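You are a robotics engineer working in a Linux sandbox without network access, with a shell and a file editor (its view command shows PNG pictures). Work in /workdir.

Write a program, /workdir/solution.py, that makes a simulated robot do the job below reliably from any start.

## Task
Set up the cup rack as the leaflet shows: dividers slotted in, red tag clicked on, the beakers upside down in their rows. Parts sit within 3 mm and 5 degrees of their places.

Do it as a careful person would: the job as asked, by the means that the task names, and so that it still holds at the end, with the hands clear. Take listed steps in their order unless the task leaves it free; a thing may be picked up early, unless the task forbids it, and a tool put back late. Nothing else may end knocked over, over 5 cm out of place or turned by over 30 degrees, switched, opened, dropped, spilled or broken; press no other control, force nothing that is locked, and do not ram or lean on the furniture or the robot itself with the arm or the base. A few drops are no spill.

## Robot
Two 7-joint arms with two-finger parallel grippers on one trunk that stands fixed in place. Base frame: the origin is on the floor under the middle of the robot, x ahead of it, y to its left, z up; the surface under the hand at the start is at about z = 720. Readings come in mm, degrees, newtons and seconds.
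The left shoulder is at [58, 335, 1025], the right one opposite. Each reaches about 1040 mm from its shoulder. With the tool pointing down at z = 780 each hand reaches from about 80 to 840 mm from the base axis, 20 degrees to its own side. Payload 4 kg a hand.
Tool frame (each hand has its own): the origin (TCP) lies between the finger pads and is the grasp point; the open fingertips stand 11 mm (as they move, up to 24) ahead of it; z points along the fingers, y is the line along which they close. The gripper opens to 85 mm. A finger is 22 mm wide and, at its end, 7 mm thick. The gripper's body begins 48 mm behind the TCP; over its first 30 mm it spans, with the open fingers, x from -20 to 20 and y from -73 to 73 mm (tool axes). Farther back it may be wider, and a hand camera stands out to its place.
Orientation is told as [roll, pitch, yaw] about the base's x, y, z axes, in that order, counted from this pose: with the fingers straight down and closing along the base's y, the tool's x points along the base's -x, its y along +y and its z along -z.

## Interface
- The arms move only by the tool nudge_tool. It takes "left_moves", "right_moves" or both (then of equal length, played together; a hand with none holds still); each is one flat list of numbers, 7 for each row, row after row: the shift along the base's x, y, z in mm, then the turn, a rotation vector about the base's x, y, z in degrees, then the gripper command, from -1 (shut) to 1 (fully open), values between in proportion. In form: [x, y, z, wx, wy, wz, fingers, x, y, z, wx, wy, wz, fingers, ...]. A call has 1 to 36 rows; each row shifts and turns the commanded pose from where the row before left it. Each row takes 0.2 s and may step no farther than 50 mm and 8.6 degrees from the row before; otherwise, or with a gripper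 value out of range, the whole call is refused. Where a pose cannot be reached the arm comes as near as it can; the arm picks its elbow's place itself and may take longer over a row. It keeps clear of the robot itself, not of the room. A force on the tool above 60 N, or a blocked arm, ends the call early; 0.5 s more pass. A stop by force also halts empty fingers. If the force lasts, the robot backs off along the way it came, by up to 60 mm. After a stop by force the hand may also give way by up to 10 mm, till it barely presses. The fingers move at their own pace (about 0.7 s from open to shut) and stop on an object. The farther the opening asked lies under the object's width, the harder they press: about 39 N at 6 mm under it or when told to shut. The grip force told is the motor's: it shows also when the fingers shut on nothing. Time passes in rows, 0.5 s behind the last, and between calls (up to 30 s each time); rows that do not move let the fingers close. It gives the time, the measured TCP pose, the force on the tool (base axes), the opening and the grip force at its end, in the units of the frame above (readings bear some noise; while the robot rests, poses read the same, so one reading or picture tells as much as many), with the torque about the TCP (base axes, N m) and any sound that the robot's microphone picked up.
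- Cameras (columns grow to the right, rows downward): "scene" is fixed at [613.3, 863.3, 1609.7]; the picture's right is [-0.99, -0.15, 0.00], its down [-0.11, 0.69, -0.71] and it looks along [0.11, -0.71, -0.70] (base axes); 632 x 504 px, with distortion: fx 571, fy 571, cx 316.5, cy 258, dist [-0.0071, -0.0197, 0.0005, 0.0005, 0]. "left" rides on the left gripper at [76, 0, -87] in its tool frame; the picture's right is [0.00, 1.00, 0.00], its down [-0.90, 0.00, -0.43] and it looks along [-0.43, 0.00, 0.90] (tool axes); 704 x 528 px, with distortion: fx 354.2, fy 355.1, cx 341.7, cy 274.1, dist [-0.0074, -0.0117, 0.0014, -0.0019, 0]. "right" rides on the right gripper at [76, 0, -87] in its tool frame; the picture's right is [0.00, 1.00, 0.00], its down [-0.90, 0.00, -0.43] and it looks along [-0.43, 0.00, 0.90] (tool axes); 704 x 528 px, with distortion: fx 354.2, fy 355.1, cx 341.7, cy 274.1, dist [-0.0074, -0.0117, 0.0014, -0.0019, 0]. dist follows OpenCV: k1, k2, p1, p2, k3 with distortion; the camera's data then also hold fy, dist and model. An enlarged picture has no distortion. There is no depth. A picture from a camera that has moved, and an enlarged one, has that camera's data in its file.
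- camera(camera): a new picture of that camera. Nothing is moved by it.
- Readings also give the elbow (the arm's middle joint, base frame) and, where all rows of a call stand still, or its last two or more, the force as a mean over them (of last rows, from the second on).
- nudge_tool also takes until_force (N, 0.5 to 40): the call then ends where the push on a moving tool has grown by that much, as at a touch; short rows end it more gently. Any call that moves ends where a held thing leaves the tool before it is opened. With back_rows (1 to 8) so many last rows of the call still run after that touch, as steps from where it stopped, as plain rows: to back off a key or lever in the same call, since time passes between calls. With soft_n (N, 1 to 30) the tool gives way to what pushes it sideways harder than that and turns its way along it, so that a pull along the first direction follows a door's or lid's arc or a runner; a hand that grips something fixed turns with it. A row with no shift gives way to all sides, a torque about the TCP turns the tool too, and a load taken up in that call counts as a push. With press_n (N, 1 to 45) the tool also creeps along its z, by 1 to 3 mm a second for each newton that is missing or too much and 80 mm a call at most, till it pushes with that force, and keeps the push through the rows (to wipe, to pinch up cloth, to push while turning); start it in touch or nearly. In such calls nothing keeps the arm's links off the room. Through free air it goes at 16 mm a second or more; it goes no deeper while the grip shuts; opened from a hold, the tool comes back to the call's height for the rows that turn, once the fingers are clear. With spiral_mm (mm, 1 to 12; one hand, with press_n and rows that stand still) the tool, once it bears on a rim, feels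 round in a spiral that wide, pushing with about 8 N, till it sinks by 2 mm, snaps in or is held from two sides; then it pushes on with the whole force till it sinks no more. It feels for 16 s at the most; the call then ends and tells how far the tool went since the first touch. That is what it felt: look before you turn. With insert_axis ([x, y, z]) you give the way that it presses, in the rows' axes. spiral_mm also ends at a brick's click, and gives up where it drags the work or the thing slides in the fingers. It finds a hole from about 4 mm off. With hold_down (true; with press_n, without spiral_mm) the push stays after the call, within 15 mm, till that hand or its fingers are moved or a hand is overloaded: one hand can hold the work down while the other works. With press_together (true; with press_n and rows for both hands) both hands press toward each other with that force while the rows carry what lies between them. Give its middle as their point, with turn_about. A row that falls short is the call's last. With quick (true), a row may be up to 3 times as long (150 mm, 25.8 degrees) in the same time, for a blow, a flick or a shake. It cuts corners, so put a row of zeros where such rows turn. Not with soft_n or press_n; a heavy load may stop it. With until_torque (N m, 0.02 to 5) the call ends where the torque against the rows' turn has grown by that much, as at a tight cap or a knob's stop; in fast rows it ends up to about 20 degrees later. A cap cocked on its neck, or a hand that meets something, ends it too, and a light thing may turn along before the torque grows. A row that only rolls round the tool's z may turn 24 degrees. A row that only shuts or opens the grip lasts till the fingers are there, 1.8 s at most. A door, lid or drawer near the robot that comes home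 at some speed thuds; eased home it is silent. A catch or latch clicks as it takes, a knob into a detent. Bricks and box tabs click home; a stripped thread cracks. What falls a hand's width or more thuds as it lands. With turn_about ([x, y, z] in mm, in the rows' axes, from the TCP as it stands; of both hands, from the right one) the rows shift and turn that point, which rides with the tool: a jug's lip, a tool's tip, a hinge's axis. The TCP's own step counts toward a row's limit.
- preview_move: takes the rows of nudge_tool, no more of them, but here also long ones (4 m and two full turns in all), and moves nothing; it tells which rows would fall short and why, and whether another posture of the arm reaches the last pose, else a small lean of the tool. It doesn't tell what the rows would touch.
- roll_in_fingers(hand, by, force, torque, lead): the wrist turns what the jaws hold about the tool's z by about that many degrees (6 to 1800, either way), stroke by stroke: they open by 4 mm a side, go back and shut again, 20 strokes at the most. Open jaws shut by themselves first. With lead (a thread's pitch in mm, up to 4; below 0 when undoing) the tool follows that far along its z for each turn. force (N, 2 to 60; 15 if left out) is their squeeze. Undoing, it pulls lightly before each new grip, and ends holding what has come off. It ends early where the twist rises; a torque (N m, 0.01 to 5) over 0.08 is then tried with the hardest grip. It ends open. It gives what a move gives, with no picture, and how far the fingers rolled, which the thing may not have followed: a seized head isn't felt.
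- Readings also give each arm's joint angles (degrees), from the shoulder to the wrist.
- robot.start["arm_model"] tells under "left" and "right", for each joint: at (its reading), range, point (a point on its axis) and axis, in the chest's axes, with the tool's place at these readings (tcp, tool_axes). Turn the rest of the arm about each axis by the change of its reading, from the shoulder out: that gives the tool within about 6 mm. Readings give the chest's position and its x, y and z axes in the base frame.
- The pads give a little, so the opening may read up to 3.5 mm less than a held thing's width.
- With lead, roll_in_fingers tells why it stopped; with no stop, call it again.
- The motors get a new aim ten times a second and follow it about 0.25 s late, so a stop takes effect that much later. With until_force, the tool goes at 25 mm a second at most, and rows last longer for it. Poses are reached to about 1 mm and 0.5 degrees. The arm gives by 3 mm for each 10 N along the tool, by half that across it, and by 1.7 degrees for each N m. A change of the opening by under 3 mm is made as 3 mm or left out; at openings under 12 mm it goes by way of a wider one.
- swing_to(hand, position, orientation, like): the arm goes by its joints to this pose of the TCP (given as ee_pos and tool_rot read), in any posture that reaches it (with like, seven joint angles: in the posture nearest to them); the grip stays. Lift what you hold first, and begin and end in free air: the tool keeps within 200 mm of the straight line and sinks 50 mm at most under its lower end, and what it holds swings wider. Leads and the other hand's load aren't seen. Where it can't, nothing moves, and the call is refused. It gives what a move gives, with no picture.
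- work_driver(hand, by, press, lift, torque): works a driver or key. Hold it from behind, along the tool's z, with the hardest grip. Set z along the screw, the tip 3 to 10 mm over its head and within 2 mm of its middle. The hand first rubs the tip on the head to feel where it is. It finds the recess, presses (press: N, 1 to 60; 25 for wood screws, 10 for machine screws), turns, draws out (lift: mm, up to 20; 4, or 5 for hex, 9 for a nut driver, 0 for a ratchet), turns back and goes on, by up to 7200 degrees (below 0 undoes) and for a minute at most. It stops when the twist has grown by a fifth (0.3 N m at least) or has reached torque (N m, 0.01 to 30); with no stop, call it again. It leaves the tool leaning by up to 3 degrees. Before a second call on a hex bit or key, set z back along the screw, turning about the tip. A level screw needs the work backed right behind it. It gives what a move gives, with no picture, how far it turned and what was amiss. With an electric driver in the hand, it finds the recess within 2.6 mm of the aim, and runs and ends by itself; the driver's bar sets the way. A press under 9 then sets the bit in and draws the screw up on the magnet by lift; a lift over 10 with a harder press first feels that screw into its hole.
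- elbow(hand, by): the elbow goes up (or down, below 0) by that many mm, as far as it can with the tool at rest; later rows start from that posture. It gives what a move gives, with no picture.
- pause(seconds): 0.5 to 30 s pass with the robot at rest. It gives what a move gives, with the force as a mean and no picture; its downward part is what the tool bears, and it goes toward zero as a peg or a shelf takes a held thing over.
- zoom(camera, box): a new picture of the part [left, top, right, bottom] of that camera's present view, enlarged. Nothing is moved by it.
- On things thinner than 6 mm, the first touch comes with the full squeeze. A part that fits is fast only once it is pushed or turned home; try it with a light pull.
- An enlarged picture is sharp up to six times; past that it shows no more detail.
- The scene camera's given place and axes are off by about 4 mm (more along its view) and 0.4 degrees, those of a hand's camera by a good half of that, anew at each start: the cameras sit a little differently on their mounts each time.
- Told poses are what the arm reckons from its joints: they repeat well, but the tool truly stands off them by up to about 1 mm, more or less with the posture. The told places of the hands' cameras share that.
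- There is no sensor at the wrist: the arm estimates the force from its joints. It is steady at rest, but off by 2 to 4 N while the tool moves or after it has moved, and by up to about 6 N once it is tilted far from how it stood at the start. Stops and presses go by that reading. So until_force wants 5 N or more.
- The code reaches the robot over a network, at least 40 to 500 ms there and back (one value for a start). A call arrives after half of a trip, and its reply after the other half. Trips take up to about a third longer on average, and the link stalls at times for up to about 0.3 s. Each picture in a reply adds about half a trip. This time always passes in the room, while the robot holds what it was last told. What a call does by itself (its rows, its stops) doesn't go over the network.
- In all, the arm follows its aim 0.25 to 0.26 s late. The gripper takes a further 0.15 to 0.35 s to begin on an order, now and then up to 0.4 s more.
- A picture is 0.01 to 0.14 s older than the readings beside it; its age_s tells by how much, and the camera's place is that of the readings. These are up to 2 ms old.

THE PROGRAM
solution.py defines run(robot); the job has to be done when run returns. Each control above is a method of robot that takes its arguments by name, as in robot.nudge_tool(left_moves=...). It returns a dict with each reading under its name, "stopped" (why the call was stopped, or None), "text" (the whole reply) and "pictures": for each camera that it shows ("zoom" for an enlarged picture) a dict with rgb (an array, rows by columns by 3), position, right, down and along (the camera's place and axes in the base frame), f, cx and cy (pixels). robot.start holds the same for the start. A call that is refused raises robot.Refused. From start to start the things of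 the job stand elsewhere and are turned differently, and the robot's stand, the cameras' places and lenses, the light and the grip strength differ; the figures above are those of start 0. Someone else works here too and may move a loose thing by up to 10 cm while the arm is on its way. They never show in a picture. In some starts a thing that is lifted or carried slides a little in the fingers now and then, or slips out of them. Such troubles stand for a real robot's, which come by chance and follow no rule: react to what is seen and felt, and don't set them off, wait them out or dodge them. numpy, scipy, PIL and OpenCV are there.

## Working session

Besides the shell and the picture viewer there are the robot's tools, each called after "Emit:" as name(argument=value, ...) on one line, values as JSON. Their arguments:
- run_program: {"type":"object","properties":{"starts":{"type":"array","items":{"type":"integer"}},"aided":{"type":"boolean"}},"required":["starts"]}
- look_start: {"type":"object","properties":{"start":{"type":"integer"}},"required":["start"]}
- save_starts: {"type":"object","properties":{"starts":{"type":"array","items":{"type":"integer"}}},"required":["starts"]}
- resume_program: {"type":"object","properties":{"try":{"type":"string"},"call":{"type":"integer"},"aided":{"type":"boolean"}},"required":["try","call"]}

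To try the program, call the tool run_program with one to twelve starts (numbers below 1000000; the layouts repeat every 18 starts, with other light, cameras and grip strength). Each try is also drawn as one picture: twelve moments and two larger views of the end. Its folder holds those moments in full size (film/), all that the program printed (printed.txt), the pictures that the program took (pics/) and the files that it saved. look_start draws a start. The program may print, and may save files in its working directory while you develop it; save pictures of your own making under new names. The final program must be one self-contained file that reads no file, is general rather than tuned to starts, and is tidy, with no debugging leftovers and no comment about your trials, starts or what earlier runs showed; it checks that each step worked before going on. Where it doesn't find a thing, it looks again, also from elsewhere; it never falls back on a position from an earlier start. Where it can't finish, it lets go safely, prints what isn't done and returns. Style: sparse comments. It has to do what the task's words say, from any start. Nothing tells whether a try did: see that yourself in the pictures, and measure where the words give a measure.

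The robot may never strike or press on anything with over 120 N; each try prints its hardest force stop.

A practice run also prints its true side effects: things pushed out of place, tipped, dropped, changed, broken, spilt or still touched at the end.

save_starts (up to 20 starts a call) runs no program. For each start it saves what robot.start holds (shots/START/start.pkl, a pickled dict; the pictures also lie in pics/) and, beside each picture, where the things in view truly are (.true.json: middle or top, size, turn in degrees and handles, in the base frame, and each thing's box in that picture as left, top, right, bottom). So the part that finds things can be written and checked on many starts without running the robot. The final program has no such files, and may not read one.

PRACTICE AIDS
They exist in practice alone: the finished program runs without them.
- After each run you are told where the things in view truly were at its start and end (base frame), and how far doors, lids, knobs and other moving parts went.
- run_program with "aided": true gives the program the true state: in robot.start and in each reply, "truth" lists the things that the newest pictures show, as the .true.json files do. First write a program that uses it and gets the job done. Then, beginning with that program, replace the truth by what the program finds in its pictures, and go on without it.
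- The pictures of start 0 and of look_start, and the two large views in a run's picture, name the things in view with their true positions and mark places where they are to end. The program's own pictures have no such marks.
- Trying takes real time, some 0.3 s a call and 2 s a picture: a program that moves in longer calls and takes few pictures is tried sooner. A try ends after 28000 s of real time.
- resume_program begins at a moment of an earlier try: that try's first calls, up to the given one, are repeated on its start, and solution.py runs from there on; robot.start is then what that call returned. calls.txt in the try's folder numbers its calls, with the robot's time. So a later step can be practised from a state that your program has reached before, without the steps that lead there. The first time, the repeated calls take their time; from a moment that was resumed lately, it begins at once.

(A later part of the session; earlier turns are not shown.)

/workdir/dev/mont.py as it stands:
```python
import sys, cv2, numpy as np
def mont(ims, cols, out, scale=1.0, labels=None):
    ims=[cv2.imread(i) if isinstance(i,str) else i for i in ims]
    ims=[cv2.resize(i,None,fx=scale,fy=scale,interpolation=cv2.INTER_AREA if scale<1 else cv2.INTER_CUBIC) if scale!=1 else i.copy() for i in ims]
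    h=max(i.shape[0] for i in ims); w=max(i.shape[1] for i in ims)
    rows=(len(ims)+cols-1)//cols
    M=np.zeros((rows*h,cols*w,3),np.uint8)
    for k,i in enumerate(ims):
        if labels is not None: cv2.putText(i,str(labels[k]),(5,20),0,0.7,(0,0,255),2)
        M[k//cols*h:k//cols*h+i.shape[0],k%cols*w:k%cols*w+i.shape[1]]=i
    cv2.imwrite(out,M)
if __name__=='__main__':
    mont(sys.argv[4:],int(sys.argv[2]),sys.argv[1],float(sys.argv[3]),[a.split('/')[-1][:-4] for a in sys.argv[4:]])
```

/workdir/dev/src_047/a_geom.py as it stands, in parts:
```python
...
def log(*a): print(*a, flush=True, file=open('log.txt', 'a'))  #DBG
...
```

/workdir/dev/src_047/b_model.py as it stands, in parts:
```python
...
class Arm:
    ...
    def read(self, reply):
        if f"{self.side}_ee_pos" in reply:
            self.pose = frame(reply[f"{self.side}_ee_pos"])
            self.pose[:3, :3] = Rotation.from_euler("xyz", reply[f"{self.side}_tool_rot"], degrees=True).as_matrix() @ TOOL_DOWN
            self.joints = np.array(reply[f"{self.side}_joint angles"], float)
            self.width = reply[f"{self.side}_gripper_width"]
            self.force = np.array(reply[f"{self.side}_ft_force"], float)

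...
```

```bash
cd /workdir && sed -n 91,150p runs/047_start408/log.txt | cut -c1-330
```

```text
  rack [723.22, -4.82, 718.87] ypr [-89.05, -0.1, -0.09] share 0.70
  rack [723.39, -3.73, 719.79] ypr [-89.21, 0.62, 0.18] share 0.64
  held [-0.68, -0.18, 7.22] ypr [0.24, -10.48, 0.36] share 0.97 views 2
  notches 8.2 -1.9
  #66 262.2 move left 8 rows to [757.7  35.2 824. ] off [-1.3  1.1 -0.6] 1.45 w 2.8 F [-1.5  1.8  0.9] q [ 17.  81.  35.   1. -50.  93.  70.]   
  #67 263.8 move left 2 rows to [758.7  34.3 824. ] off [-2.   1.7 -0.5] 1.62 w 2.8 F [-2.   1.8 -0.4] q [ 17.  81.  36.   2. -50.  93.  70.]   
  #68 266.7 move left 11 rows to [758.7  34.3 770. ] off [-0.4  3.  16.4] 1.94 w 3.2 F [-1.1  3.   1.8] q [ 20.  82.  52.  10. -67.  89.  76.] {'until_force': 8} stopped in row 10 (left hand): the force on the tool changed by as much as was asked; the commanded pose now lies on the row's line, as far along as the tool got 
  #69 272.8 move left 1 rows to [758.3  37.3 786.4] off [  0.9 -15.    1. ] 1.48 w 2.8 F [-1.7 -1.2 12.5] q [ 21.  82.  50.  10. -65.  87.  74.] {'press_n': 12, 'spiral_mm': 3, 'insert_axis': [0.0, 0.0, -1.0]}  
  height inf
  #70 275.1 move left 6 rows to [759.2  22.3 840.8] off [ -3.4   5.2 -11.5] 1.08 w 2.8 F [-2.   1.6 -2.1] q [ 19.  81.  56.   2. -70.  93.  68.]   
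  #71 276.6 move left 3 rows to [759.2  22.3 840.8] off [-2.9  3.1 -8. ] 0.69 w 2.8 F [-2.8  2.3 -1.6] q [ 19.  80.  56.   2. -70.  93.  68.]   
TROUBLE back long divider: the left hand did not arrive (out of reach)
CHECKPOINT 71
  #72 282.9 move right 22 rows to [ 500.4 -412.9  980. ] off [ 0.1  2.1 -0.5] 0.50 w 85.1 F [-1.8 -1.   0.6] q [-17.  16.  -9. 101.   4.  53.  -3.]   
  #73 289.5 move left 28 rows to [672.8 318.5 840.9] off [ 0.5 -4.6  1.3] 1.01 w 3.2 F [ 2.8 -6.  -0.9] q [ 40.  60.  74. 100. -86.  58.  64.]   
  #74 290.6 move left 1 rows to [672.8 318.5 840.9] off [ 1.3 -2.8  0.7] 0.89 w 3.7 F [  3.3 -10.7   1.5] q [ 40.  61.  74.  99. -85.  58.  62.]   
  #75 293.6 move left 4 rows to [678.3 318.8 796.2] off [ 0.6  5.7 14.9] 1.08 w 3.2 F [-1.9  0.9 -0.5] q [ 34.  66.  72.  84. -74.  68.  50.] {'until_force': 10} stopped in row 4 (left hand): the force on the tool changed by as much as was asked; the commanded pose now lies on the row's line, as far along as the tool got heard: 
TROUBLE back long divider: the left hand did not arrive (stopped in row 4 (left hand): the force on the tool changed by as much as was asked; the commanded pose now lies on the row's line, as far along as the tool got)
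CHECKPOINT 75
  #76 295.5 move right 1 rows to [ 500.4 -412.9  980. ] off [-0.7  1.5 -0.8] 0.50 w 85.1 F [-0.5 -0.2  1. ] q [-18.  16.  -9. 101.   4.  53.  -3.]   
  #77 298.2 move left 9 rows to [ 686.9  335.1 1006.5] off [-0.5 -1.1  0.6] 0.14 w 2.8 F [-1.5 -0.8 -0.5] q [ 29.  54.  80.  62. -59.  90.  32.]   
  #79 309.5 move left 47 rows to [686.9 335.1 775.5] off [-0.3 -0.6  2.5] 1.11 w 2.8 F [-0.4  0.5  3.6] q [ 32.  70.  71.  81. -74.  68.  45.] {'until_force': 6}  
  #80 311.0 move left 1 rows to [686.9 335.1 775.5] off [-1.3  1.3  1.2] 0.31 w 19.6 F [-0.5  2.4 -0.2] q [ 31.  70.  71.  80. -74.  69.  44.]   
  #81 312.5 move left 3 rows to [686.9 335.1 805.5] off [-0.8 -1.   1.7] 0.14 w 20.0 F [-0.5  0.6 -1.6] q [ 31.  68.  72.  78. -71.  71.  43.]   
  #82 313.6 move left 1 rows to [686.9 335.1 846.7] off [-1.1 -0.7  1.4] 0.22 w 20.0 F [-0.7 -0.1 -0.6] q [ 32.  65.  75.  77. -68.  75.  41.]   
  #83 316.6 move left 10 rows to [ 677.1   18.8 1035.6] off [-1.4 -0.2  1.6] 0.22 w 85.1 F [-1.7  1.5 -0.8] q [ 48.  56.  76.  44. -62.  92.  22.]   
  rack [720.12, -3.93, 720.4] ypr [-88.7, 0.01, 0.02] share 0.05
  #85 332.9 move left 2 rows to [677.1  18.8 985.6] off [-1.  -1.   1.3] 0.15 w 85.1 F [-1.5  0.  -0.2] q [ 51.  58.  76.  52. -64.  86.  27.]   
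rack [601.97, 177.23, 718.76] ypr [-98.19, -0.17, 0.09]
  #87 336.6 move left 6 rows to [ 685.3  279.7 1024.7] off [-1.5 -0.8  1.6] 0.28 w 85.1 F [-1.3  0.2 -0.9] q [ 37.  51.  82.  66. -60.  87.  34.]   
  divider shares []
noted []
  divider shares []
noted []
  #89 342.5 move left 4 rows to [705.1 398.  910.4] off [-0.8 -0.3  1.5] 0.14 w 85.1 F [-1.  -0.2  0.7] q [ 30.  56.  76.  87. -76.  64.  56.]   
  study long [732.25, 334.55, 752.82] ypr [179.34, -5.88, 2.92] votes [0.45, 0.54] [61.5 54.7] eye [ 734.6  397.4 1016.9]
  #91 351.4 move right 18 rows to [511.5 213.2 911.2] off [ 0.5  1.5 -0.3] 0.51 w 85.1 F [ 1.7 -0.5 -1.4] q [ 70.  41.  25. 102.  28. -12. -43.]   
  study long [716.02, 331.94, 741.88] ypr [-179.51, 0.2, -179.18] votes [0.43, 0.48] [58.5 48.9] eye [ 498.3  201.5 1026.1]
     [725.08, 332.28, 741.01] ypr [-179.51, -0.31, 0.3] ['0.98 1.8', '0.98 -0.5']
found long [725.08, 332.28, 746.21] ypr [-179.51, -0.0, 0.0]  mouth -135.6046711502279
  #93 362.1 move right 10 rows to [643.6 195.8 906.2] off [-0.9  1.9  0.4] 0.45 w 85.1 F [ 0.2 -1.6  0. ] q [ 30.  53. -26.  66.  34.  31. -18.]   
  study short [869.2, 221.38, 790.2] ypr [-1.1, 46.64, 89.11] votes [-0.1, -0.07] [-13.   -7.3] eye [ 652.1  205.1 1022.3]
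  #95 368.2 move left 5 rows to [539.3 376.4 984.8] off [-1.2 -0.8  1.8] 0.75 w 85.1 F [-0.9  0.6 -0.1] q [ 47.  43.  93. 102. -56.  73.  51.]   
  #97 372.5 move right 3 rows to [612.6 260.7 906.6] off [-1.3  1.8  0.9] 0.33 w 85.1 F [ 1.7 -0.9 -3.5] q [ 30.  54. -28.  72.  38.  12. -14.]   
  study short [547.68, 373.06, 754.78] ypr [-140.28, -11.69, -26.79] votes [-0.05, -0.02] [-6.2 -2.2] eye [ 606.4  252.6 1022.9]
  #99 381.1 move right 16 rows to [ 500.4 -412.9  980. ] off [-0.7  1.2  0.5] 0.45 w 85.1 F [ 0.1 -1.  -0.3] q [-26.  17. -20. 101.   8.  54.  -6.]   
  #100 383.4 move left 6 rows to [670.7 173.4 985.7] off [-1.  -0.5  0.9] 0.10 w 85.1 F [-3.1  0.3 -1.4] q [ 48.  54.  81.  70. -62.  83.  36.]   
  #102 386.5 move left 6 rows to [493.1 201.1 985.4] off [-1.4 -0.1  1.5] 0.52 w 85.1 F [-0.5 -1.  -0.5] q [ 74.  41.  96. 107. -53.  72.  52.]   
  #104 390.5 move right 10 rows to [490.9 -43.9 986. ] off [ 0.4  2.1 -0.1] 0.94 w 85.1 F [-0.7 -0.8 -1.1] q [ 11.  26. -34.  91.  20.  54. -17.]   
  #106 393.1 move right 3 rows to [ 506.4 -167.5  986.5] off [-0.   1.7  0.3] 0.23 w 85.1 F [-0.1 -0.7 -0.9] q [ -3.  19. -30. 100.  14.  50. -12.]   
  #109 396.7 move left 4 rows to [511.2 335.  980. ] off [-1.5  0.   1.1] 0.31 w 85.1 F [-1.6 -1.2 -2.1] q [ 53.  42.  93. 103. -50.  76.  50.]   
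  #110 399.2 move right 6 rows to [ 500.4 -412.9  980. ] off [ 0.   0.8 -0.2] 0.63 w 85.1 F [-1.7 -1.2  0.3] q [-26.  18. -20. 100.   8.  54.  -7.]   
  #112 401.1 move left 1 rows to [511.2 335.  980. ] off [-1.4 -0.1  0.6] 0.22 w 85.1 F [-1.9  0.  -1.1] q [ 53.  42.  93. 103. -50.  76.  50.]   
  swung left [-25. -10. -19. 125. -19.  20.  20.] [-24. -10. -19. 125. -19.  20.  20.] ['clock: 407.2']
  #114 408.3 move left 1 rows to [ 491.2  335.  1084.9] off [-0.2  0.  -0.3] 0.10 w 85.1 F [-2.  -0.4 -1.8] q [-24. -10. -18. 125. -19.  20.  20.]   
  #116 410.4 move left 1 rows to [ 491.2  335.  1084.9] off [-0.2  0.  -0.2] 0.10 w 85.1 F [-2.  -0.4 -2. ] q [-24. -10. -18. 125. -19.  20.  20.]   
  swung left [ 41. -10.  -2. 126.  -5.  20.   6.] [ 38. -10.  -5. 126.  -6.  20.   7.] ['clock: 414.4']
  #118 415.5 move left 1 rows to [ 365.3   30.9 1084.9] off [ 0.2  0.2 -0.1] 0.35 w 85.1 F [-0.8  0.  -1.8] q [ 39. -10.  -3. 126.  -8.  20.   8.]   
  #120 418.6 move right 6 rows to [ 487.2 -334.8 1084.9] off [0.4 1.9 0.8] 0.84 w 85.1 F [-0.9 -1.6 -1.5] q [-26. -10. -21. 125. -16.  21.  16.]   
  #122 422.8 move left 11 rows to [504.4 413.1 980. ] off [-0.2  1.  -0.6] 0.51 w 85.1 F [-1.  -0.4  0. ] q [  7.  17.  24. 102. -10.  53.  11.]   
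```

```bash
cd /workdir && python3 -c "
from PIL import Image
ims=[Image.open(f'runs/047_start408/fit_{n:03d}.jpg') for n in (18,19,25,26,56,57)]
W=704;H=528
m=Image.new('RGB',(W*2,H*3))
for i,im in enumerate(ims): m.paste(im.resize((W,H)),((i%2)*W,(i//2)*H))
m.save('/tmp/m.png')"
```

```text
(no output)
```

View /tmp/m.png

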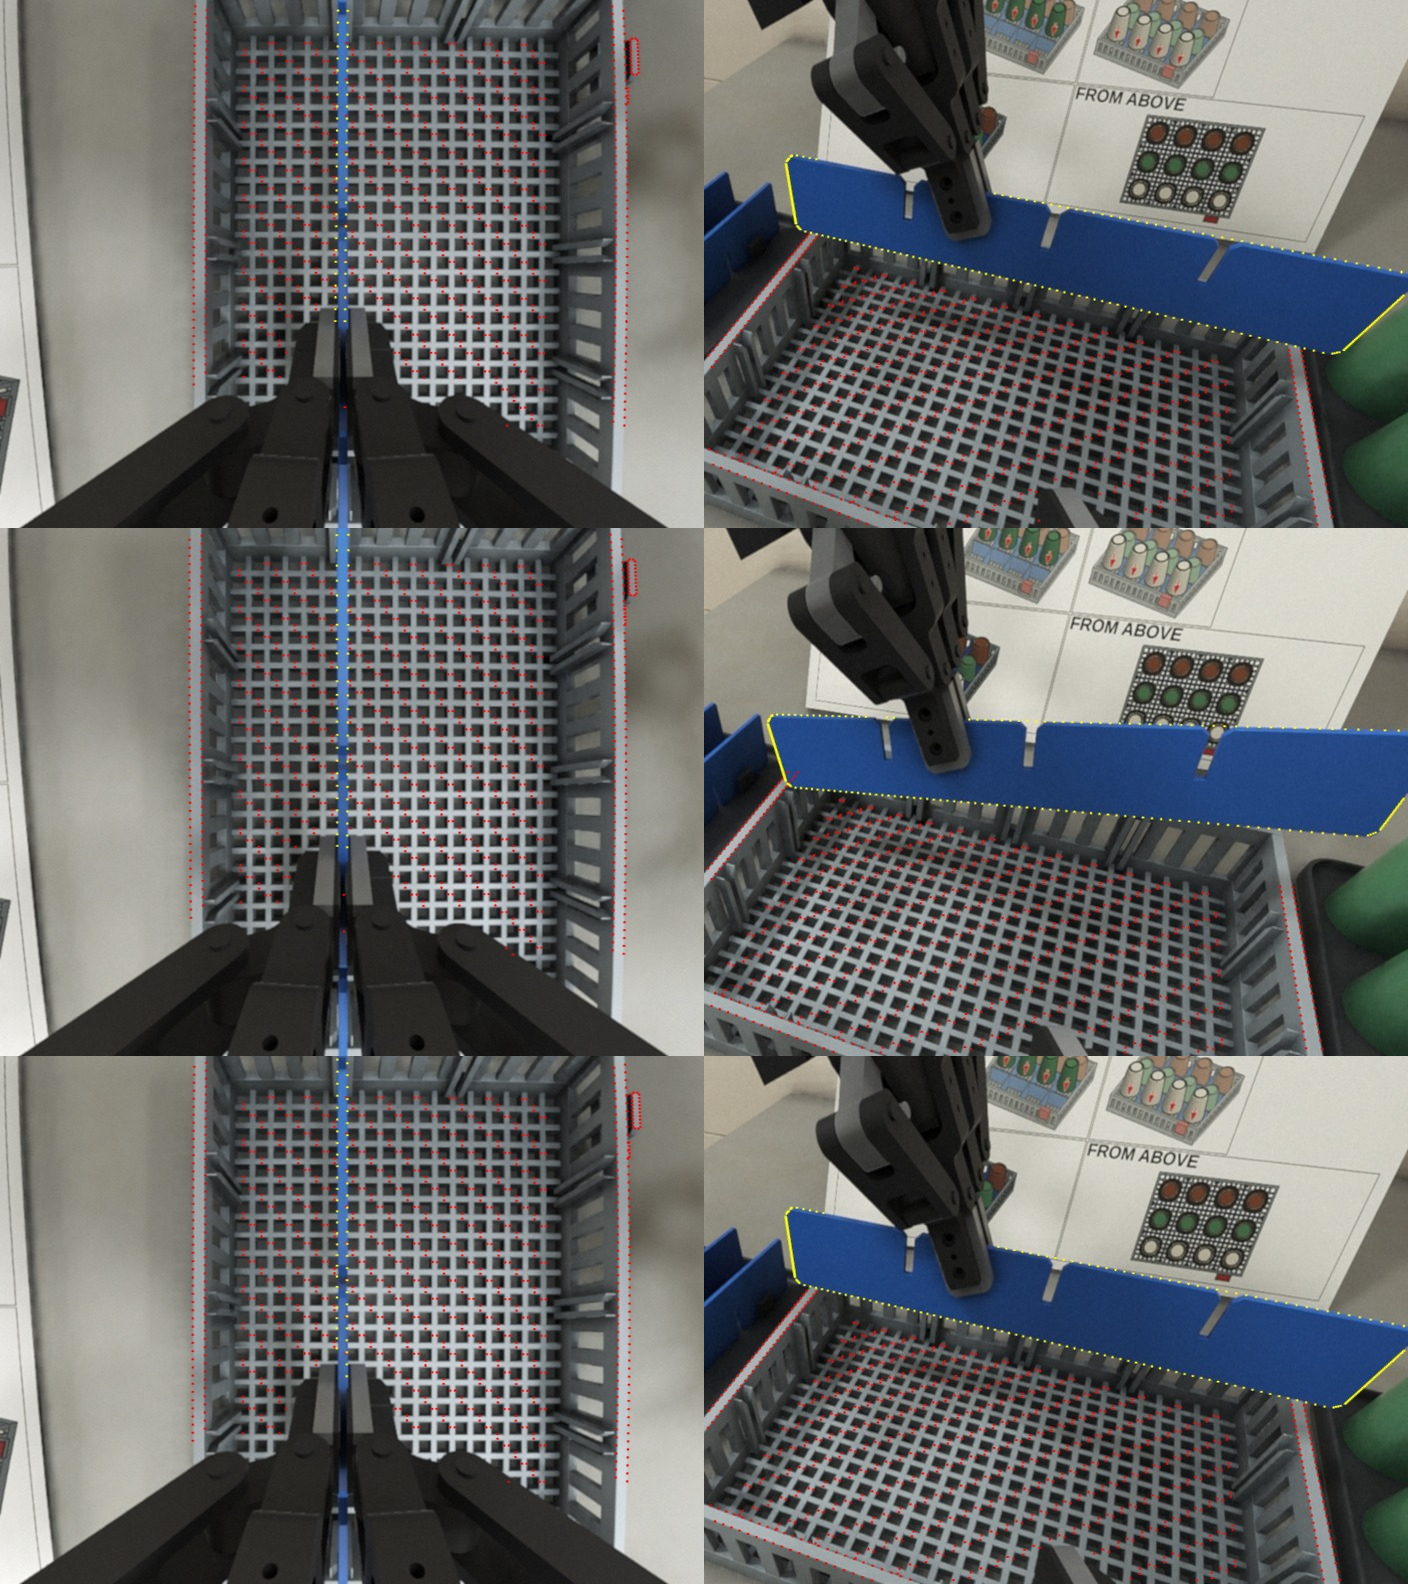

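```bash
cd /workdir && cat > dev/ins.py <<'E'
import glob,re,sys
rows=[]
for f in sorted(glob.glob('runs/0[2-9]*/log.txt')):
    L=open(f).read().splitlines()
    kind=None
    for i,l in enumerate(L):
        m=re.match(r'take (\w+) (\w+) cost ([\d.]+).*hold (\[.*?\]) ypr (\[.*?\])',l)
        if m: kind,side,hold,ypr=m[1],m[2],m[4],m[5]; first=True
        if l.startswith('  height') and kind in('long','short'):
            j=i-1; feels=0
            while 'spiral_mm' in L[j]: j-=1; feels+=1
            off=re.search(r'off \[(.*?)\] ([\d.]+)',L[j]); q=re.search(r'q \[(.*?)\]',L[j])[1].split()
            poff=re.search(r'off \[(.*?)\] ([\d.]+)',L[j-1])
            rows.append((f.split('/')[1],kind,side,hold,ypr,first,feels,l.split()[1][:5],off[1],poff and poff[0],q[3]))
            first=False
import collections
for k in ('long','short'):
    r=[x for x in rows if x[1]==k and x[5]]
    print(k,len(r),'with feel',sum(x[6]>0 for x in r),'failed',sum(float(x[7])>8 for x in r))
for x in rows:
    if x[6] or not x[5]: print(*x)
print(collections.Counter((x[1],x[3],x[4]) for x in rows if x[5]).most_common(20))
print(sorted(float(x[10]) for x in rows if x[1]=='long'))
E
python3 dev/ins.py
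```

```text
long 137 with feel 7 failed 7
short 195 with feel 19 failed 12
021_start32 short left [-6.34, 0.0, 30.67] [0.0, -15.0, 180.0] True 1 0.779  1.1  0.6 44.8 off [ 1.   0.4 -0.1] 0.14 37.
022_start20 short left [-6.34, 0.0, 30.67] [0.0, -15.0, 180.0] True 1 inf  0.9 -0.9 43.9 off [ 0.  -0.2  0.5] 0.29 43.
022_start20 short left [-6.34, 0.0, 30.67] [0.0, -15.0, 180.0] False 0 0.254 -0.1 -0.4  2.3 off [-0.1 -0.4  0.7] 0.44 52.
024_start0 short left [0.03, 14.19, 0.0] [-0.14, 0.0, 90.0] True 2 inf  0.1  0.8 49.1 off [-0.3  0.5 -0.3] 0.27 75.
024_start0 short left [0.03, 14.19, 0.0] [-0.14, 0.0, 90.0] False 2 inf  1.   1.2 48.1 off [ 0.5  0.3 -0.6] 0.33 74.
024_start0 short left [0.03, 14.19, 0.0] [-0.14, 0.0, 90.0] False 2 inf  0.4  0.8 48.7 off [0.2 0.5 0.4] 0.41 77.
024_start0 short right [-6.34, 0.0, 30.67] [0.0, -15.0, 180.0] True 2 inf -0.1  0.1 40.2 off [-1.   0.2  0.6] 0.45 55.
024_start0 short right [-6.34, 0.0, 30.67] [0.0, -15.0, 180.0] False 2 inf  0.8 -0.  35.1 off [ 0.2  0.3 -0.8] 0.41 69.
024_start0 short right [-6.34, 0.0, 30.67] [0.0, -15.0, 180.0] False 2 28.90  0.5  0.5 41.5 off [ 0.4  0.  -0.2] 0.18 83.
024_start0 short right [-10.35, 0.0, 29.2] [0.0, -25.0, 180.0] True 2 27.49 -0.3 -0.1 43.3 off [-0.2 -0.5  0.4] 0.84 73.
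024_start0 short right [-10.35, 0.0, 29.2] [0.0, -25.0, 180.0] False 2 27.75 -0.   0.5 44.  off [-0.7  0.9 -0.5] 0.67 80.
024_start0 short right [-10.35, 0.0, 29.2] [0.0, -25.0, 180.0] False 2 inf -0.1 -0.3 43.9 off [ 0.4 -0.2 -0.7] 0.23 86.
024_start0 short right [-5.1, 22.55, 0.0] [12.75, 0.0, 90.0] True 1 4.677 -1.2 -2.1 20.  off [-0.7 -2.2  1.3] 0.20 87.
024_start0 short left [0.0, 21.17, 0.0] [-0.0, 0.0, 90.0] False 1 7.727 -0.9 -0.  36.5 off [-1.1 -1.3 -1.2] 0.78 49.
024_start0 short left [0.0, 21.17, 0.0] [-0.0, 0.0, 90.0] False 2 inf  2.5  1.9 33.5 off [-0.7  0.9 -0.4] 0.12 17.
024_start0 short left [4.36, -22.44, 0.0] [-168.99, 0.0, 90.0] True 2 inf  2.  -1.6 13.5 off [ 1.2 -1.4  1.3] 0.51 76.
024_start0 short left [-0.57, 0.0, -25.69] [0.0, 1.27, 0.0] True 2 27.18 -0.3 -1.4 35.8 off [-0.8 -1.4  1. ] 0.59 69.
024_start0 short left [-0.57, 0.0, -25.69] [0.0, 1.27, 0.0] False 2 27.76  2.8 -1.1 31.9 off [-0.3  0.  -1.8] 0.39 77.
024_start0 short left [-0.57, 0.0, -25.69] [0.0, 1.27, 0.0] False 1 inf  2.4 -1.  32.2 off [ 0.  -0.6  0.1] 0.02 84.
024_start1 short left [-6.34, 0.0, 30.67] [0.0, -15.0, 180.0] True 1 0.261  0.8  0.9 41.9 off [ 0.7  0.5 -1.2] 0.24 60.
024_start2 short left [7.59, 0.0, -27.7] [180.0, 15.32, 0.0] True 1 inf -1.4 -0.6 20.8 off [-1.4 -0.9 -1.5] 0.12 98.
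024_start2 short left [7.59, 0.0, -27.7] [180.0, 15.32, 0.0] False 1 inf -0.   0.9 22.5 off [-0.   1.4 -0.7] 0.23 97.
024_start2 short left [7.59, 0.0, -27.7] [180.0, 15.32, 0.0] False 1 inf  0.2 -0.2 21.1 off [ 0.6 -0.  -0.3] 0.30 95.
024_start3 short left [-6.34, 0.0, 30.67] [0.0, -15.0, 180.0] True 1 -0.89  1.6 -0.2 42.7 off [2.2 0.3 1.1] 0.26 23.
025_start1 short left [-6.34, 0.0, 30.67] [0.0, -15.0, 180.0] False 0 -0.33 -1.4  0.   1.7 off [-2.1 -0.2 -0.3] 0.19 71.
025_start7 long right [-10.35, 0.0, 29.2] [0.0, -25.0, 180.0] True 2 inf  0.9  1.  28.8 off [-1.3 -1.  -2.3] 0.38 56.
025_start7 long right [-10.35, 0.0, 29.2] [0.0, -25.0, 180.0] False 0 0.140  0.6 -0.3  2.1 off [ 0.2  0.  -0.2] 0.31 62.
028_start46 long left [-83.05, 0.0, 27.07] [0.0, -35.0, 180.0] True 2 inf  0.   2.4 13.1 off [-0.2  0.5 -0.5] 0.37 18.
029_start107 short right [-6.34, 0.0, 30.67] [0.0, -15.0, 180.0] True 2 inf  2.5  2.6 14.1 off [2.3 2.  2.1] 0.11 68.
029_start107 short right [-6.34, 0.0, 30.67] [0.0, -15.0, 180.0] False 0 0.301  2.8 -3.8  2.3 off [ 2.7 -4.2  0.4] 0.37 70.
032_start113 short left [-6.34, 0.0, 30.67] [0.0, -15.0, 180.0] True 1 inf -0.9 -1.3 20.5 off [-1.3 -1.4  1.4] 0.53 48.
032_start113 short left [-6.34, 0.0, 30.67] [0.0, -15.0, 180.0] False 0 1.700  1.  -0.3  3.7 off [ 0.4  0.4 -0.4] 0.24 54.
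034_start121 short left [-6.34, 0.0, 22.67] [0.0, -15.0, 180.0] True 1 inf -0.6  0.  28.9 off [0.4 0.3 0.7] 0.28 72.
034_start121 short left [-6.34, 0.0, 22.67] [0.0, -15.0, 180.0] False 1 -0.67 -0.3  0.  42.7 off [ 0.1 -0.6 -0.3] 0.23 59.
041_start400 long left [-44.85, 0.0, 22.85] [0.0, -25.0, 180.0] True 2 14.78  0.9 -0.7 24.  off [ 1.3 -1.9 -0.7] 0.15 26.
041_start400 long left [-44.85, 0.0, 22.85] [0.0, -25.0, 180.0] False 0 0.431 1.  0.7 2.4 off [1.1 0.  0.4] 0.31 24.
041_start401 short left [-10.35, 0.0, 22.85] [0.0, -25.0, 180.0] True 2 0.583  0.6 -0.6 43.3 off [ 0.4 -0.4  2.2] 0.44 49.
041_start402 long left [-10.35, 0.0, 22.85] [0.0, -25.0, 180.0] True 2 33.25 -1.7 -0.3 36.  off [-1.4  1.   1.2] 0.65 32.
041_start402 long left [-10.35, 0.0, 22.85] [0.0, -25.0, 180.0] False 0 -0.37 -0.   0.4  1.6 off [-0.1 -0.   0.6] 0.28 38.
041_start404 long left [-44.85, 0.0, 22.85] [0.0, -25.0, 180.0] True 1 inf  2.   0.4 16.7 off [ 1.3 -1.2 -0.8] 0.42 21.
041_start404 long left [-44.85, 0.0, 22.85] [0.0, -25.0, 180.0] False 1 inf  0.8 -2.9 18.5 off [-3.5  0.6 -0.3] 2.26 13.
046_start405 short left [-10.35, 0.0, 22.85] [0.0, -25.0, 180.0] True 2 0.850  1.1 -0.7 44.1 off [ 0.5 -0.1  0.1] 0.28 28.
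046_start405 short left [-6.34, 0.0, 22.67] [0.0, -15.0, 180.0] True 1 inf -0.2 -0.5 34.1 off [ 0.4  0.2 -0. ] 0.27 55.
046_start405 short left [-6.34, 0.0, 22.67] [0.0, -15.0, 180.0] False 0 2.055  0.2 -0.8  4.1 off [-0.6 -1.  -0.1] 0.33 39.
047_start406 short left [-6.34, 0.0, 22.67] [0.0, -15.0, 180.0] True 2 inf -1.   1.  29.7 off [-0.2  0.9  1. ] 0.42 43.
047_start406 short left [-6.34, 0.0, 22.67] [0.0, -15.0, 180.0] False 0 2.111  0.7 -0.4  4.1 off [0.6 0.8 0.1] 0.19 31.
047_start408 long left [-44.85, 0.0, 22.85] [0.0, -25.0, 180.0] True 1 inf  0.9  1.3 16.6 off [-0.7 -0.8  1.8] 0.28 19.
047_start408 long left [-44.85, 0.0, 22.85] [0.0, -25.0, 180.0] False 1 inf -3.3  1.5 44.8 off [-4.   1.6 -0.7] 1.59 2.
047_start408 long left [-44.85, 0.0, 22.85] [0.0, -25.0, 180.0] True 2 inf  0.3  1.4 16.  off [ 0.  -0.1  0.9] 0.32 21.
047_start408 long left [-44.85, 0.0, 22.85] [0.0, -25.0, 180.0] False 1 inf -0.4  3.  16.4 off [-2.   1.7 -0.5] 1.62 10.
047_start409 short left [-6.34, 0.0, 22.67] [0.0, -15.0, 180.0] True 1 0.653  0.4 -0.2 41.1 off [ 0.4 -0.4 -0.9] 0.18 62.
[(('short', '[-6.34, 0.0, 30.67]', '[0.0, -15.0, 180.0]'), 80), (('short', '[-6.34, 0.0, 22.67]', '[0.0, -15.0, 180.0]'), 51), (('short', '[-10.35, 0.0, 29.2]', '[0.0, -25.0, 180.0]'), 22), (('long', '[-6.34, 0.0, 30.67]', '[0.0, -15.0, 180.0]'), 19), (('long', '[-44.85, 0.0, 29.2]', '[0.0, -25.0, 180.0]'), 19), (('long', '[-6.34, 0.0, 22.67]', '[0.0, -15.0, 180.0]'), 17), (('short', '[-10.35, 0.0, 22.85]', '[0.0, -25.0, 180.0]'), 15), (('long', '[-14.05, 0.0, 27.07]', '[0.0, -35.0, 180.0]'), 8), (('long', '[-44.85, 0.0, 22.85]', '[0.0, -25.0, 180.0]'), 8), (('long', '[-10.35, 0.0, 29.2]', '[0.0, -25.0, 180.0]'), 7), (('long', '[-48.55, 0.0, 22.38]', '[0.0, -35.0, 180.0]'), 7), (('long', '[-14.05, 0.0, 22.38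]', '[0.0, -35.0, 180.0]'), 7), (('long', '[-79.35, 0.0, 29.2]', '[0.0, -25.0, 180.0]'), 5), (('short', '[-14.05, 0.0, 27.07]', '[0.0, -35.0, 180.0]'), 5), (('long', '[-83.05, 0.0, 27.07]', '[0.0, -35.0, 180.0]'), 4), (('long', '[-10.35, 0.0, 22.85]', '[0.0, -25.0, 180.0]'), 4), (('short', '[-14.05, 0.0, 22.38]', '[0.0, -35.0, 180.0]'), 4), (('long', '[-79.35, 0.0, 22.85]', '[0.0, -25.0, 180.0]'), 3), (('short', '[10.35, -0.0, 29.2]', '[180.0, -25.0, 180.0]'), 2), (('long', '[-40.84, 0.0, 30.67]', '[0.0, -15.0, 180.0]'), 2)]
[2.0, 10.0, 13.0, 14.0, 15.0, 16.0, 18.0, 19.0, 19.0, 19.0, 19.0, 20.0, 20.0, 20.0, 20.0, 21.0, 21.0, 21.0, 21.0, 21.0, 21.0, 21.0, 21.0, 22.0, 23.0, 23.0, 23.0, 23.0, 23.0, 23.0, 24.0, 24.0, 25.0, 25.0, 25.0, 26.0, 26.0, 27.0, 27.0, 27.0, 28.0, 28.0, 29.0, 29.0, 29.0, 29.0, 30.0, 30.0, 30.0, 30.0, 30.0, 30.0, 30.0, 31.0, 32.0, 32.0, 32.0, 32.0, 32.0, 32.0, 32.0, 33.0, 33.0, 34.0, 34.0, 35.0, 35.0, 36.0, 36.0, 36.0, 36.0, 37.0, 37.0, 38.0, 38.0, 38.0, 42.0, 42.0, 42.0, 42.0, 42.0, 42.0, 43.0, 43.0, 43.0, 43.0, 44.0, 44.0, 44.0, 44.0, 44.0, 44.0, 44.0, 45.0, 45.0, 45.0, 45.0, 46.0, 47.0, 48.0, 48.0, 48.0, 49.0, 49.0, 50.0, 50.0, 50.0, 50.0, 50.0, 51.0, 52.0, 52.0, 52.0, 54.0, 55.0, 56.0, 56.0, 56.0, 58.0, 58.0, 58.0, 60.0, 60.0, 60.0, 60.0, 60.0, 61.0, 61.0, 61.0, 62.0, 62.0, 65.0, 66.0, 69.0, 70.0, 70.0, 71.0, 72.0, 75.0, 78.0, 96.0, 97.0, 102.0]
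```

```bash
cd /workdir && sed -n 15,24p runs/047_start408/calls.txt | cut -c1-400; cat dev/lib.py; cat dev/rep.py; sed -n 100,125p dev/src/d_find.py
```

```text
15 35.0 s nudge_tool
16 40.4 s nudge_tool
17 46.0 s nudge_tool
18 46.4 s camera
19 49.4 s zoom
20 53.5 s nudge_tool
21 54.6 s nudge_tool
22 57.7 s nudge_tool
23 66.1 s nudge_tool
24 68.2 s nudge_tool
import glob,json,pickle,sys,os,time
for f in sorted(glob.glob('/workdir/dev/src/*.py')): exec(compile(open(f).read(),f,'exec'))
sys.path.insert(0,'/workdir/dev')
from mont import mont
from base import load
def yaw(P): return round(float(heading(P[:3,0])),2)
def draw(view,items,im=None,s=1):
    if im is None:
        im=np.ascontiguousarray(view.rgb[...,::-1]).astype(np.uint8)
        if s!=1: im=cv2.resize(im,None,fx=s,fy=s,interpolation=cv2.INTER_CUBIC)
    for pts,c in items:
        for u,v in (view.project(pts)+0.5)*s-0.5:
            if abs(u)<5000 and abs(v)<5000: cv2.circle(im,(int(u*16),int(v*16)),10,c,-1,cv2.LINE_AA,4)
    return im
def part_pts(view,p):
    e=ring_edges(p.kind) if p.kind in ROWS else outline(view,p.kind,p.pose)
    return apply(p.pose,e.points)
def offline(path, joints=None):
    d=pickle.load(open(path,'rb'))
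    class R:
        start=d['start']
        class Refused(Exception): pass
    b=(globals().get('Job') or Survey)(R)
    w=b.world
    w.rack,w.tray=d['rack'],d['tray']; w.loose=[Part(k,p) for k,p in d['loose']]; w.room=ConvexHull(d['room'])
    for a,q in zip(b.arms,joints or d['joints']): setq(a,q)
    return b
def setq(a,q):
    a.joints=np.array(q,float); a.pose=a.aim=a.chain(a.joints[None])[0][0]
def why(b,ways):
    for arm in b.arms:
        own=[w for w in ways if w.arm is arm and in_reach(arm,w.poses)]
        if not own: continue
        tried,tr,reached=led(arm,own)
        o=b.other(arm)
        c,near,beads=track_costs(b.world,arm,tr,o.beads(o.joints))
        for k,w in enumerate(tried):
            print(arm.side,w.poses[0][:3,3].round(),k%2,'reach',reached[k],'cost %.1f'%c[k],'near %.0f'%near[k],'slack %.0f'%arm.slack(tr[k]).min(),'room %.0f'%(-b.world.outside(beads[k])+15-BEAD_RADII).min(),'trunk %.0f'%(TRUNK[0].distance(beads[k])-BEAD_RADII).min(),'step %.0f'%abs(np.diff(tr[k],axis=0)).max(),tr[k,-1].round())
exec(open('/workdir/dev/x_dbg.py').read().split('def checkpoint')[0])
def state(run,i=-1):
    return _rich(pickle.load(open(sorted(glob.glob(f'/workdir/runs/{run}/state_*.pkl'))[i],'rb')))
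def desc(w):
    e=lambda p: Rotation.from_matrix(p[:3,:3]@np.diag([1.,-1,-1])).as_euler('ZYX',degrees=True)[:2].round()
    return w and f"{w.arm.side[0]} c{w.cost:.1f} {e(w.poses[1])}->{e(w.poses[-1])} at {w.poses[-1][:3,3].round()}{' SWING' if w.posture is not None else ''}"
log=print
import re
def joints_at(job,run,call):
    for l in open(f'/workdir/runs/{run}/log.txt'):
        if l.startswith('  #') and 'q [' in l:
            if int(l[3:].split()[0])>call: break
            setq(job.arms['right' in l[:30]],[float(x) for x in re.search(r'q \[(.*?)\]',l).group(1).split()])
def views_of(run, job=None):
    """views by call number"""
    calls=[l.split() for l in open(f'/workdir/runs/{run}/calls.txt')]
    calls=[(int(c[0]),c[3]) for c in calls if len(c)>3 and c[3] in('zoom','camera')]
    pics=[p for p in sorted(glob.glob(f'/workdir/runs/{run}/pics/*.png')) if not os.path.basename(p).startswith('000')]
    calls=calls[-len(pics):]
    return {n:p for (n,_),p in zip(calls,pics)}
def try_study(job,kind,place,views,out=None):
    it=iter(views); job.close_look=lambda *a: next(it,None)
    p=job.study(kind,np.array(place,float)); print('  =>',p and (p.kind,show(p.pose),p.stray))
    if out and p:
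        fs=[]
        for i,v in enumerate(views):
            cv2.imwrite(f'/tmp/s{i}.png',draw(v,[(apply(p.pose,outline(v,p.kind,p.pose).points),(0,255,255))])); fs.append(f'/tmp/s{i}.png')
        os.system(f'python3 /workdir/dev/mont.py {out} {min(len(fs),3)} 0.8 '+' '.join(fs))
    return p
def ckpt(run,name): return _rich(pickle.load(open(f'/workdir/runs/{run}/{name}.pkl','rb')))
def true_view(job,path):
    """a saved picture with the camera error and jaws of the arm that took it"""
    pic=load(path); v=View(pic); log_=open(os.path.dirname(path)+'/../calls.txt').read()
    best=None
    for arm in job.arms:
        lens=frame(arm.lens.eye); lens[:3,:3]=arm.lens.axes
        cam=frame(v.eye); cam[:3,:3]=v.axes
        tool=cam@inverse(lens)
        if best is None or SIDE_OF.get(path)==arm.side: best=(arm,tool)
    arm,tool=best
    return View(pic,tool[:3,:3]@arm.camera_error,jaw_solids(tool,85) if 'zoom' not in path else [])
SIDE_OF={}
def run_views(run,job,ns):
    V=views_of(run); side={}; last='left'
    for l in open(f'/workdir/runs/{run}/log.txt'):
        if l.startswith('  #'): side[int(l[3:].split()[0])+1]=l.split()[3]
    for n in ns: SIDE_OF[V[n]]=side.get(n,'left')
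    return [true_view(job,V[n]) for n in ns]
import sys,glob,re
for d in sorted(sum([glob.glob(f'/workdir/runs/{a}*') for a in sys.argv[1:]],[])):
    L=open(d+'/log.txt').read().splitlines()
    print('==',d.split('/')[-1], [l for l in L if l.startswith('  #')][-1][:14])
    offs=[]; g=0
    for i,l in enumerate(L):
        if l.startswith('seated'):
            v=eval(re.search(r'\[.*?\]',l).group(0)); sh=float(l[-4:])
            n=l.split(' [')[0][7:]
            offs.append(f"{n.split()[0][0]}{n.split()[1][0] if 'beaker' not in n else ''}{(v[0]**2+v[1]**2)**.5:.1f}"+(f"/z{v[2]:.1f}" if 'beaker' not in n else '')+(f"({sh})" if sh<0.8 else ''))
        if l.startswith('  gripped'): g=float(l.split()[-1])
        if 'left the tool' in l and l.startswith('  #'): print('    slip after',round(float(l.split()[1])-g,1),'s')
        if 'it sank and bears' in l: offs.append('SPIRAL'); continue
        if l.startswith(('TROUBLE','TRUE')) and 'left the tool' not in l or l.startswith('  #') and 'left the tool' in l or ('heard' in l and 'snap' not in l) or (l.startswith('  #') and 'stopped' in l and 'as much as was asked' not in l):
            print('   ',re.sub(r'q \[.*?\]','',l)[:200])
        if l.startswith('  held'):
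            v=eval(re.search(r'\[.*?\]',l).group(0)); r=eval(re.findall(r'\[.*?\]',l)[1])
            if max(map(abs,v))>3.5 or max(map(abs,r))>3 or float(l.split("share")[1][:5])<0.75: print('   ',l)
    print('   ',' '.join(offs))
    p=open(d+'/printed.txt').read()
    if 'Traceback' in p: print('   ',p.strip().splitlines()[-3:])
    eye, lines = local(pose, view.eye), []
    for a, b in zip(hull, np.roll(hull, -1, 0)):
        out = unit(np.cross(b - a, a - eye))
        if np.linalg.norm(b - a) > 2.5:
            lines.append((a + 0.6 * unit(b - a), b - 0.6 * unit(b - a), out * np.sign(out @ a)))
    if kind in DIVIDERS:
        return edge_lines(lines, 0.7, OUTLINE[kind], 3.0)
    return edge_lines(lines, 1.0 if kind == "tag" else 2.5, OUTLINE[kind], 1.2 if kind == "white" else 2.5)


def ring_edges(colour):
    out = ring(48)
    return Edges(np.r_[out * RING[0], out * RING[1]] + 37 * Z, np.tile(np.cross(Z, out), (2, 1)), np.r_[-out, out], f"{colour} ring", 1.2)


def sight_of(views, part, screens):
    """The part's edges in each view: its outline, or the ring if it is a beaker; both for a stray beaker."""
    def sight(pose):
        for view in views:
            foot = part.kind in ROWS and unit(local(pose, view.eye) - 37 * Z)[2] > 0.25
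            for edges in ([ring_edges(part.kind)] if foot else []) + ([outline(view, part.kind, pose)] if part.stray or not foot else []):
                yield view, edges.only(view.shows(apply(pose, edges.points), screens))
    return lambda pose: list(sight(pose))


def fit_part(views, part, freedom, reaches, screens=(), level=False, slack=0.0):
```

```bash
cd /workdir && cat > /tmp/exp.py <<'E'
import numpy as np, cv2
def px(pic,p):
    c=np.array([np.dot(np.array(p)-pic['position'],pic[k]) for k in('right','down','along')])
    return c[:2]/c[2]*pic['f']+[pic['cx'],pic['cy']]
def zoom(robot,cam,pic,p,name):
    u,v=px(pic,p); w,h=704/6,528/6
    x=int(np.clip(u-w/2,0,704-w)); y=int(np.clip(v-h/2,0,528-h))
    z=robot.zoom(camera=cam,box=[x,y,int(x+w),int(y+h)])['pictures']['zoom']
    cv2.imwrite(name,np.asarray(z['rgb'])[...,::-1])
def run(robot):
    robot.nudge_tool(right_moves=[0,-15,0,0,0,-4,1]*4)
    R=robot.camera(camera='right')['pictures']['right']
    for i,dz in enumerate((0,-7,-4,-5)):
        if dz:
            r=robot.nudge_tool(left_moves=[0,0,dz,0,0,0,-1])
            print(r['left_ee_pos'],r['left_tool_rot'],r['left_ft_force'])
        L=robot.camera(camera='left')['pictures']['left']
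        zoom(robot,'left',L,(760,-150,772),f'l{i}.png')
        zoom(robot,'right',R,(760,-150,772),f'r{i}.png')
E
cp /tmp/exp.py solution.py
```

```text
(no output)
```

Emit:
resume_program(try="047_start408", call=21, aided=true)

```text
start 408: the program ran to its end; ended at 68 s after 17 calls; force stops 0; side effects: rack long0 is still touched; picture: runs/048_start408/film.png
truly, at the start (base frame, mm): 
truly, at the end (base frame, mm): 
[760.2, 26.6, 820.4] [0.5, 23.9, 91.0] [-3.0, 1.3, 0.2]
[760.5, 26.6, 818.4] [0.4, 24.5, 91.0] [-3.3, 2.7, 3.1]
[761.0, 27.1, 813.7] [0.4, 24.6, 90.9] [-1.7, 3.3, 4.3]
```

```bash
cd /workdir/runs/048_start408 && python3 /workdir/dev/mont.py /tmp/m.png 4 0.65 l0.png l1.png l2.png l3.png r0.png r1.png r2.png r3.png
```

```text
(no output)
```

View /tmp/m.png

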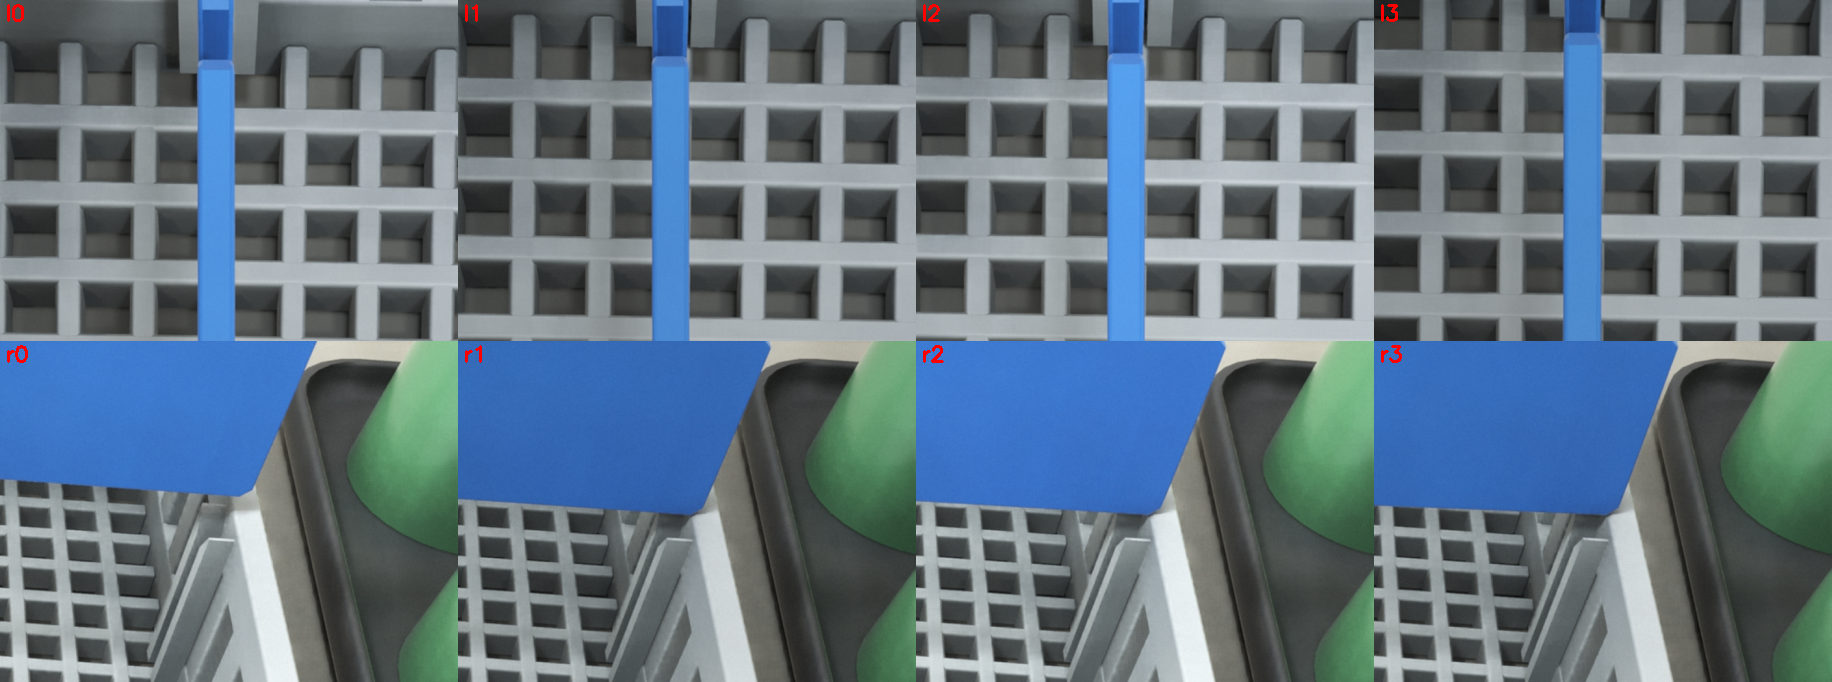

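```bash
cd /workdir && python3 dev/mont.py /tmp/m.png 2 1.3 runs/048_start408/r0.png runs/048_start408/r1.png; for r in 025_start7 028_start46 029_start107 032_start113 034_start121 041_start400 041_start402 041_start404 046_start405 047_start406 022_start20; do echo == $r; grep -A12 -E "^  height (inf|[1-9][0-9])" runs/$r/log.txt | grep -E "height|held" | head -4 | cut -c1-120; done
```

```text
== 025_start7
  height inf
  held [0.84, -0.34, 0.16] ypr [-0.11, -4.34, 0.04] share 0.98 views 2
  height 0.14051440641981117
== 028_start46
  height inf
  held [0.65, 0.02, 10.24] ypr [0.15, -9.32, 0.5] share 0.99 views 2
== 029_start107
  height inf
  held [-1.46, -0.66, -11.47] ypr [-0.09, 0.12, 0.02] share 0.68 views 2
  height 0.301251225571491
== 032_start113
  height inf
  held [0.27, 0.93, 0.48] ypr [0.07, 1.62, 0.37] share 0.98 views 2
  height 1.7005763511137957
== 034_start121
  height inf
  held [-0.12, 0.88, 1.13] ypr [-0.01, -8.62, 0.22] share 0.97 views 2
  #149 341.5 move left 1 rows to [674.8  65.2 812.6] off [  1.    0.7 -41.4] 6.43 w 2.9 F [-0.9  0.3  2.2] q [ 26.  64. 
  height -0.6761242900427078
== 041_start400
  height 14.78315011742211
  held [-1.46, 0.13, 7.8] ypr [0.16, -9.32, 0.21] share 0.98 views 2
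  height 0.43175914168443796
  height inf
== 041_start402
  height 33.25343238507401
  held [-9.6, 0.01, -10.4] ypr [0.1, 10.12, 0.32] share 0.97 views 2
  height -0.3703790493264023
== 041_start404
  height inf
  held [-0.57, 0.05, 8.74] ypr [0.44, -10.47, 0.33] share 0.98 views 2
  height inf
  held [0.29, -0.6, 4.45] ypr [0.21, -7.31, 0.27] share 0.97 views 2
== 046_start405
  height inf
  held [0.14, 0.74, 0.93] ypr [0.12, -9.14, 0.18] share 0.98 views 2
  height 2.055636884074147
== 047_start406
  height inf
  held [-0.46, 0.11, 1.31] ypr [0.32, -6.18, 0.15] share 0.94 views 2
  height 2.1118019320068697
== 022_start20
  height inf
  held [-0.27, -0.18, 0.26] ypr [0.01, 1.18, 0.03] share 0.98 views 2
  height 0.2546414309822467
```

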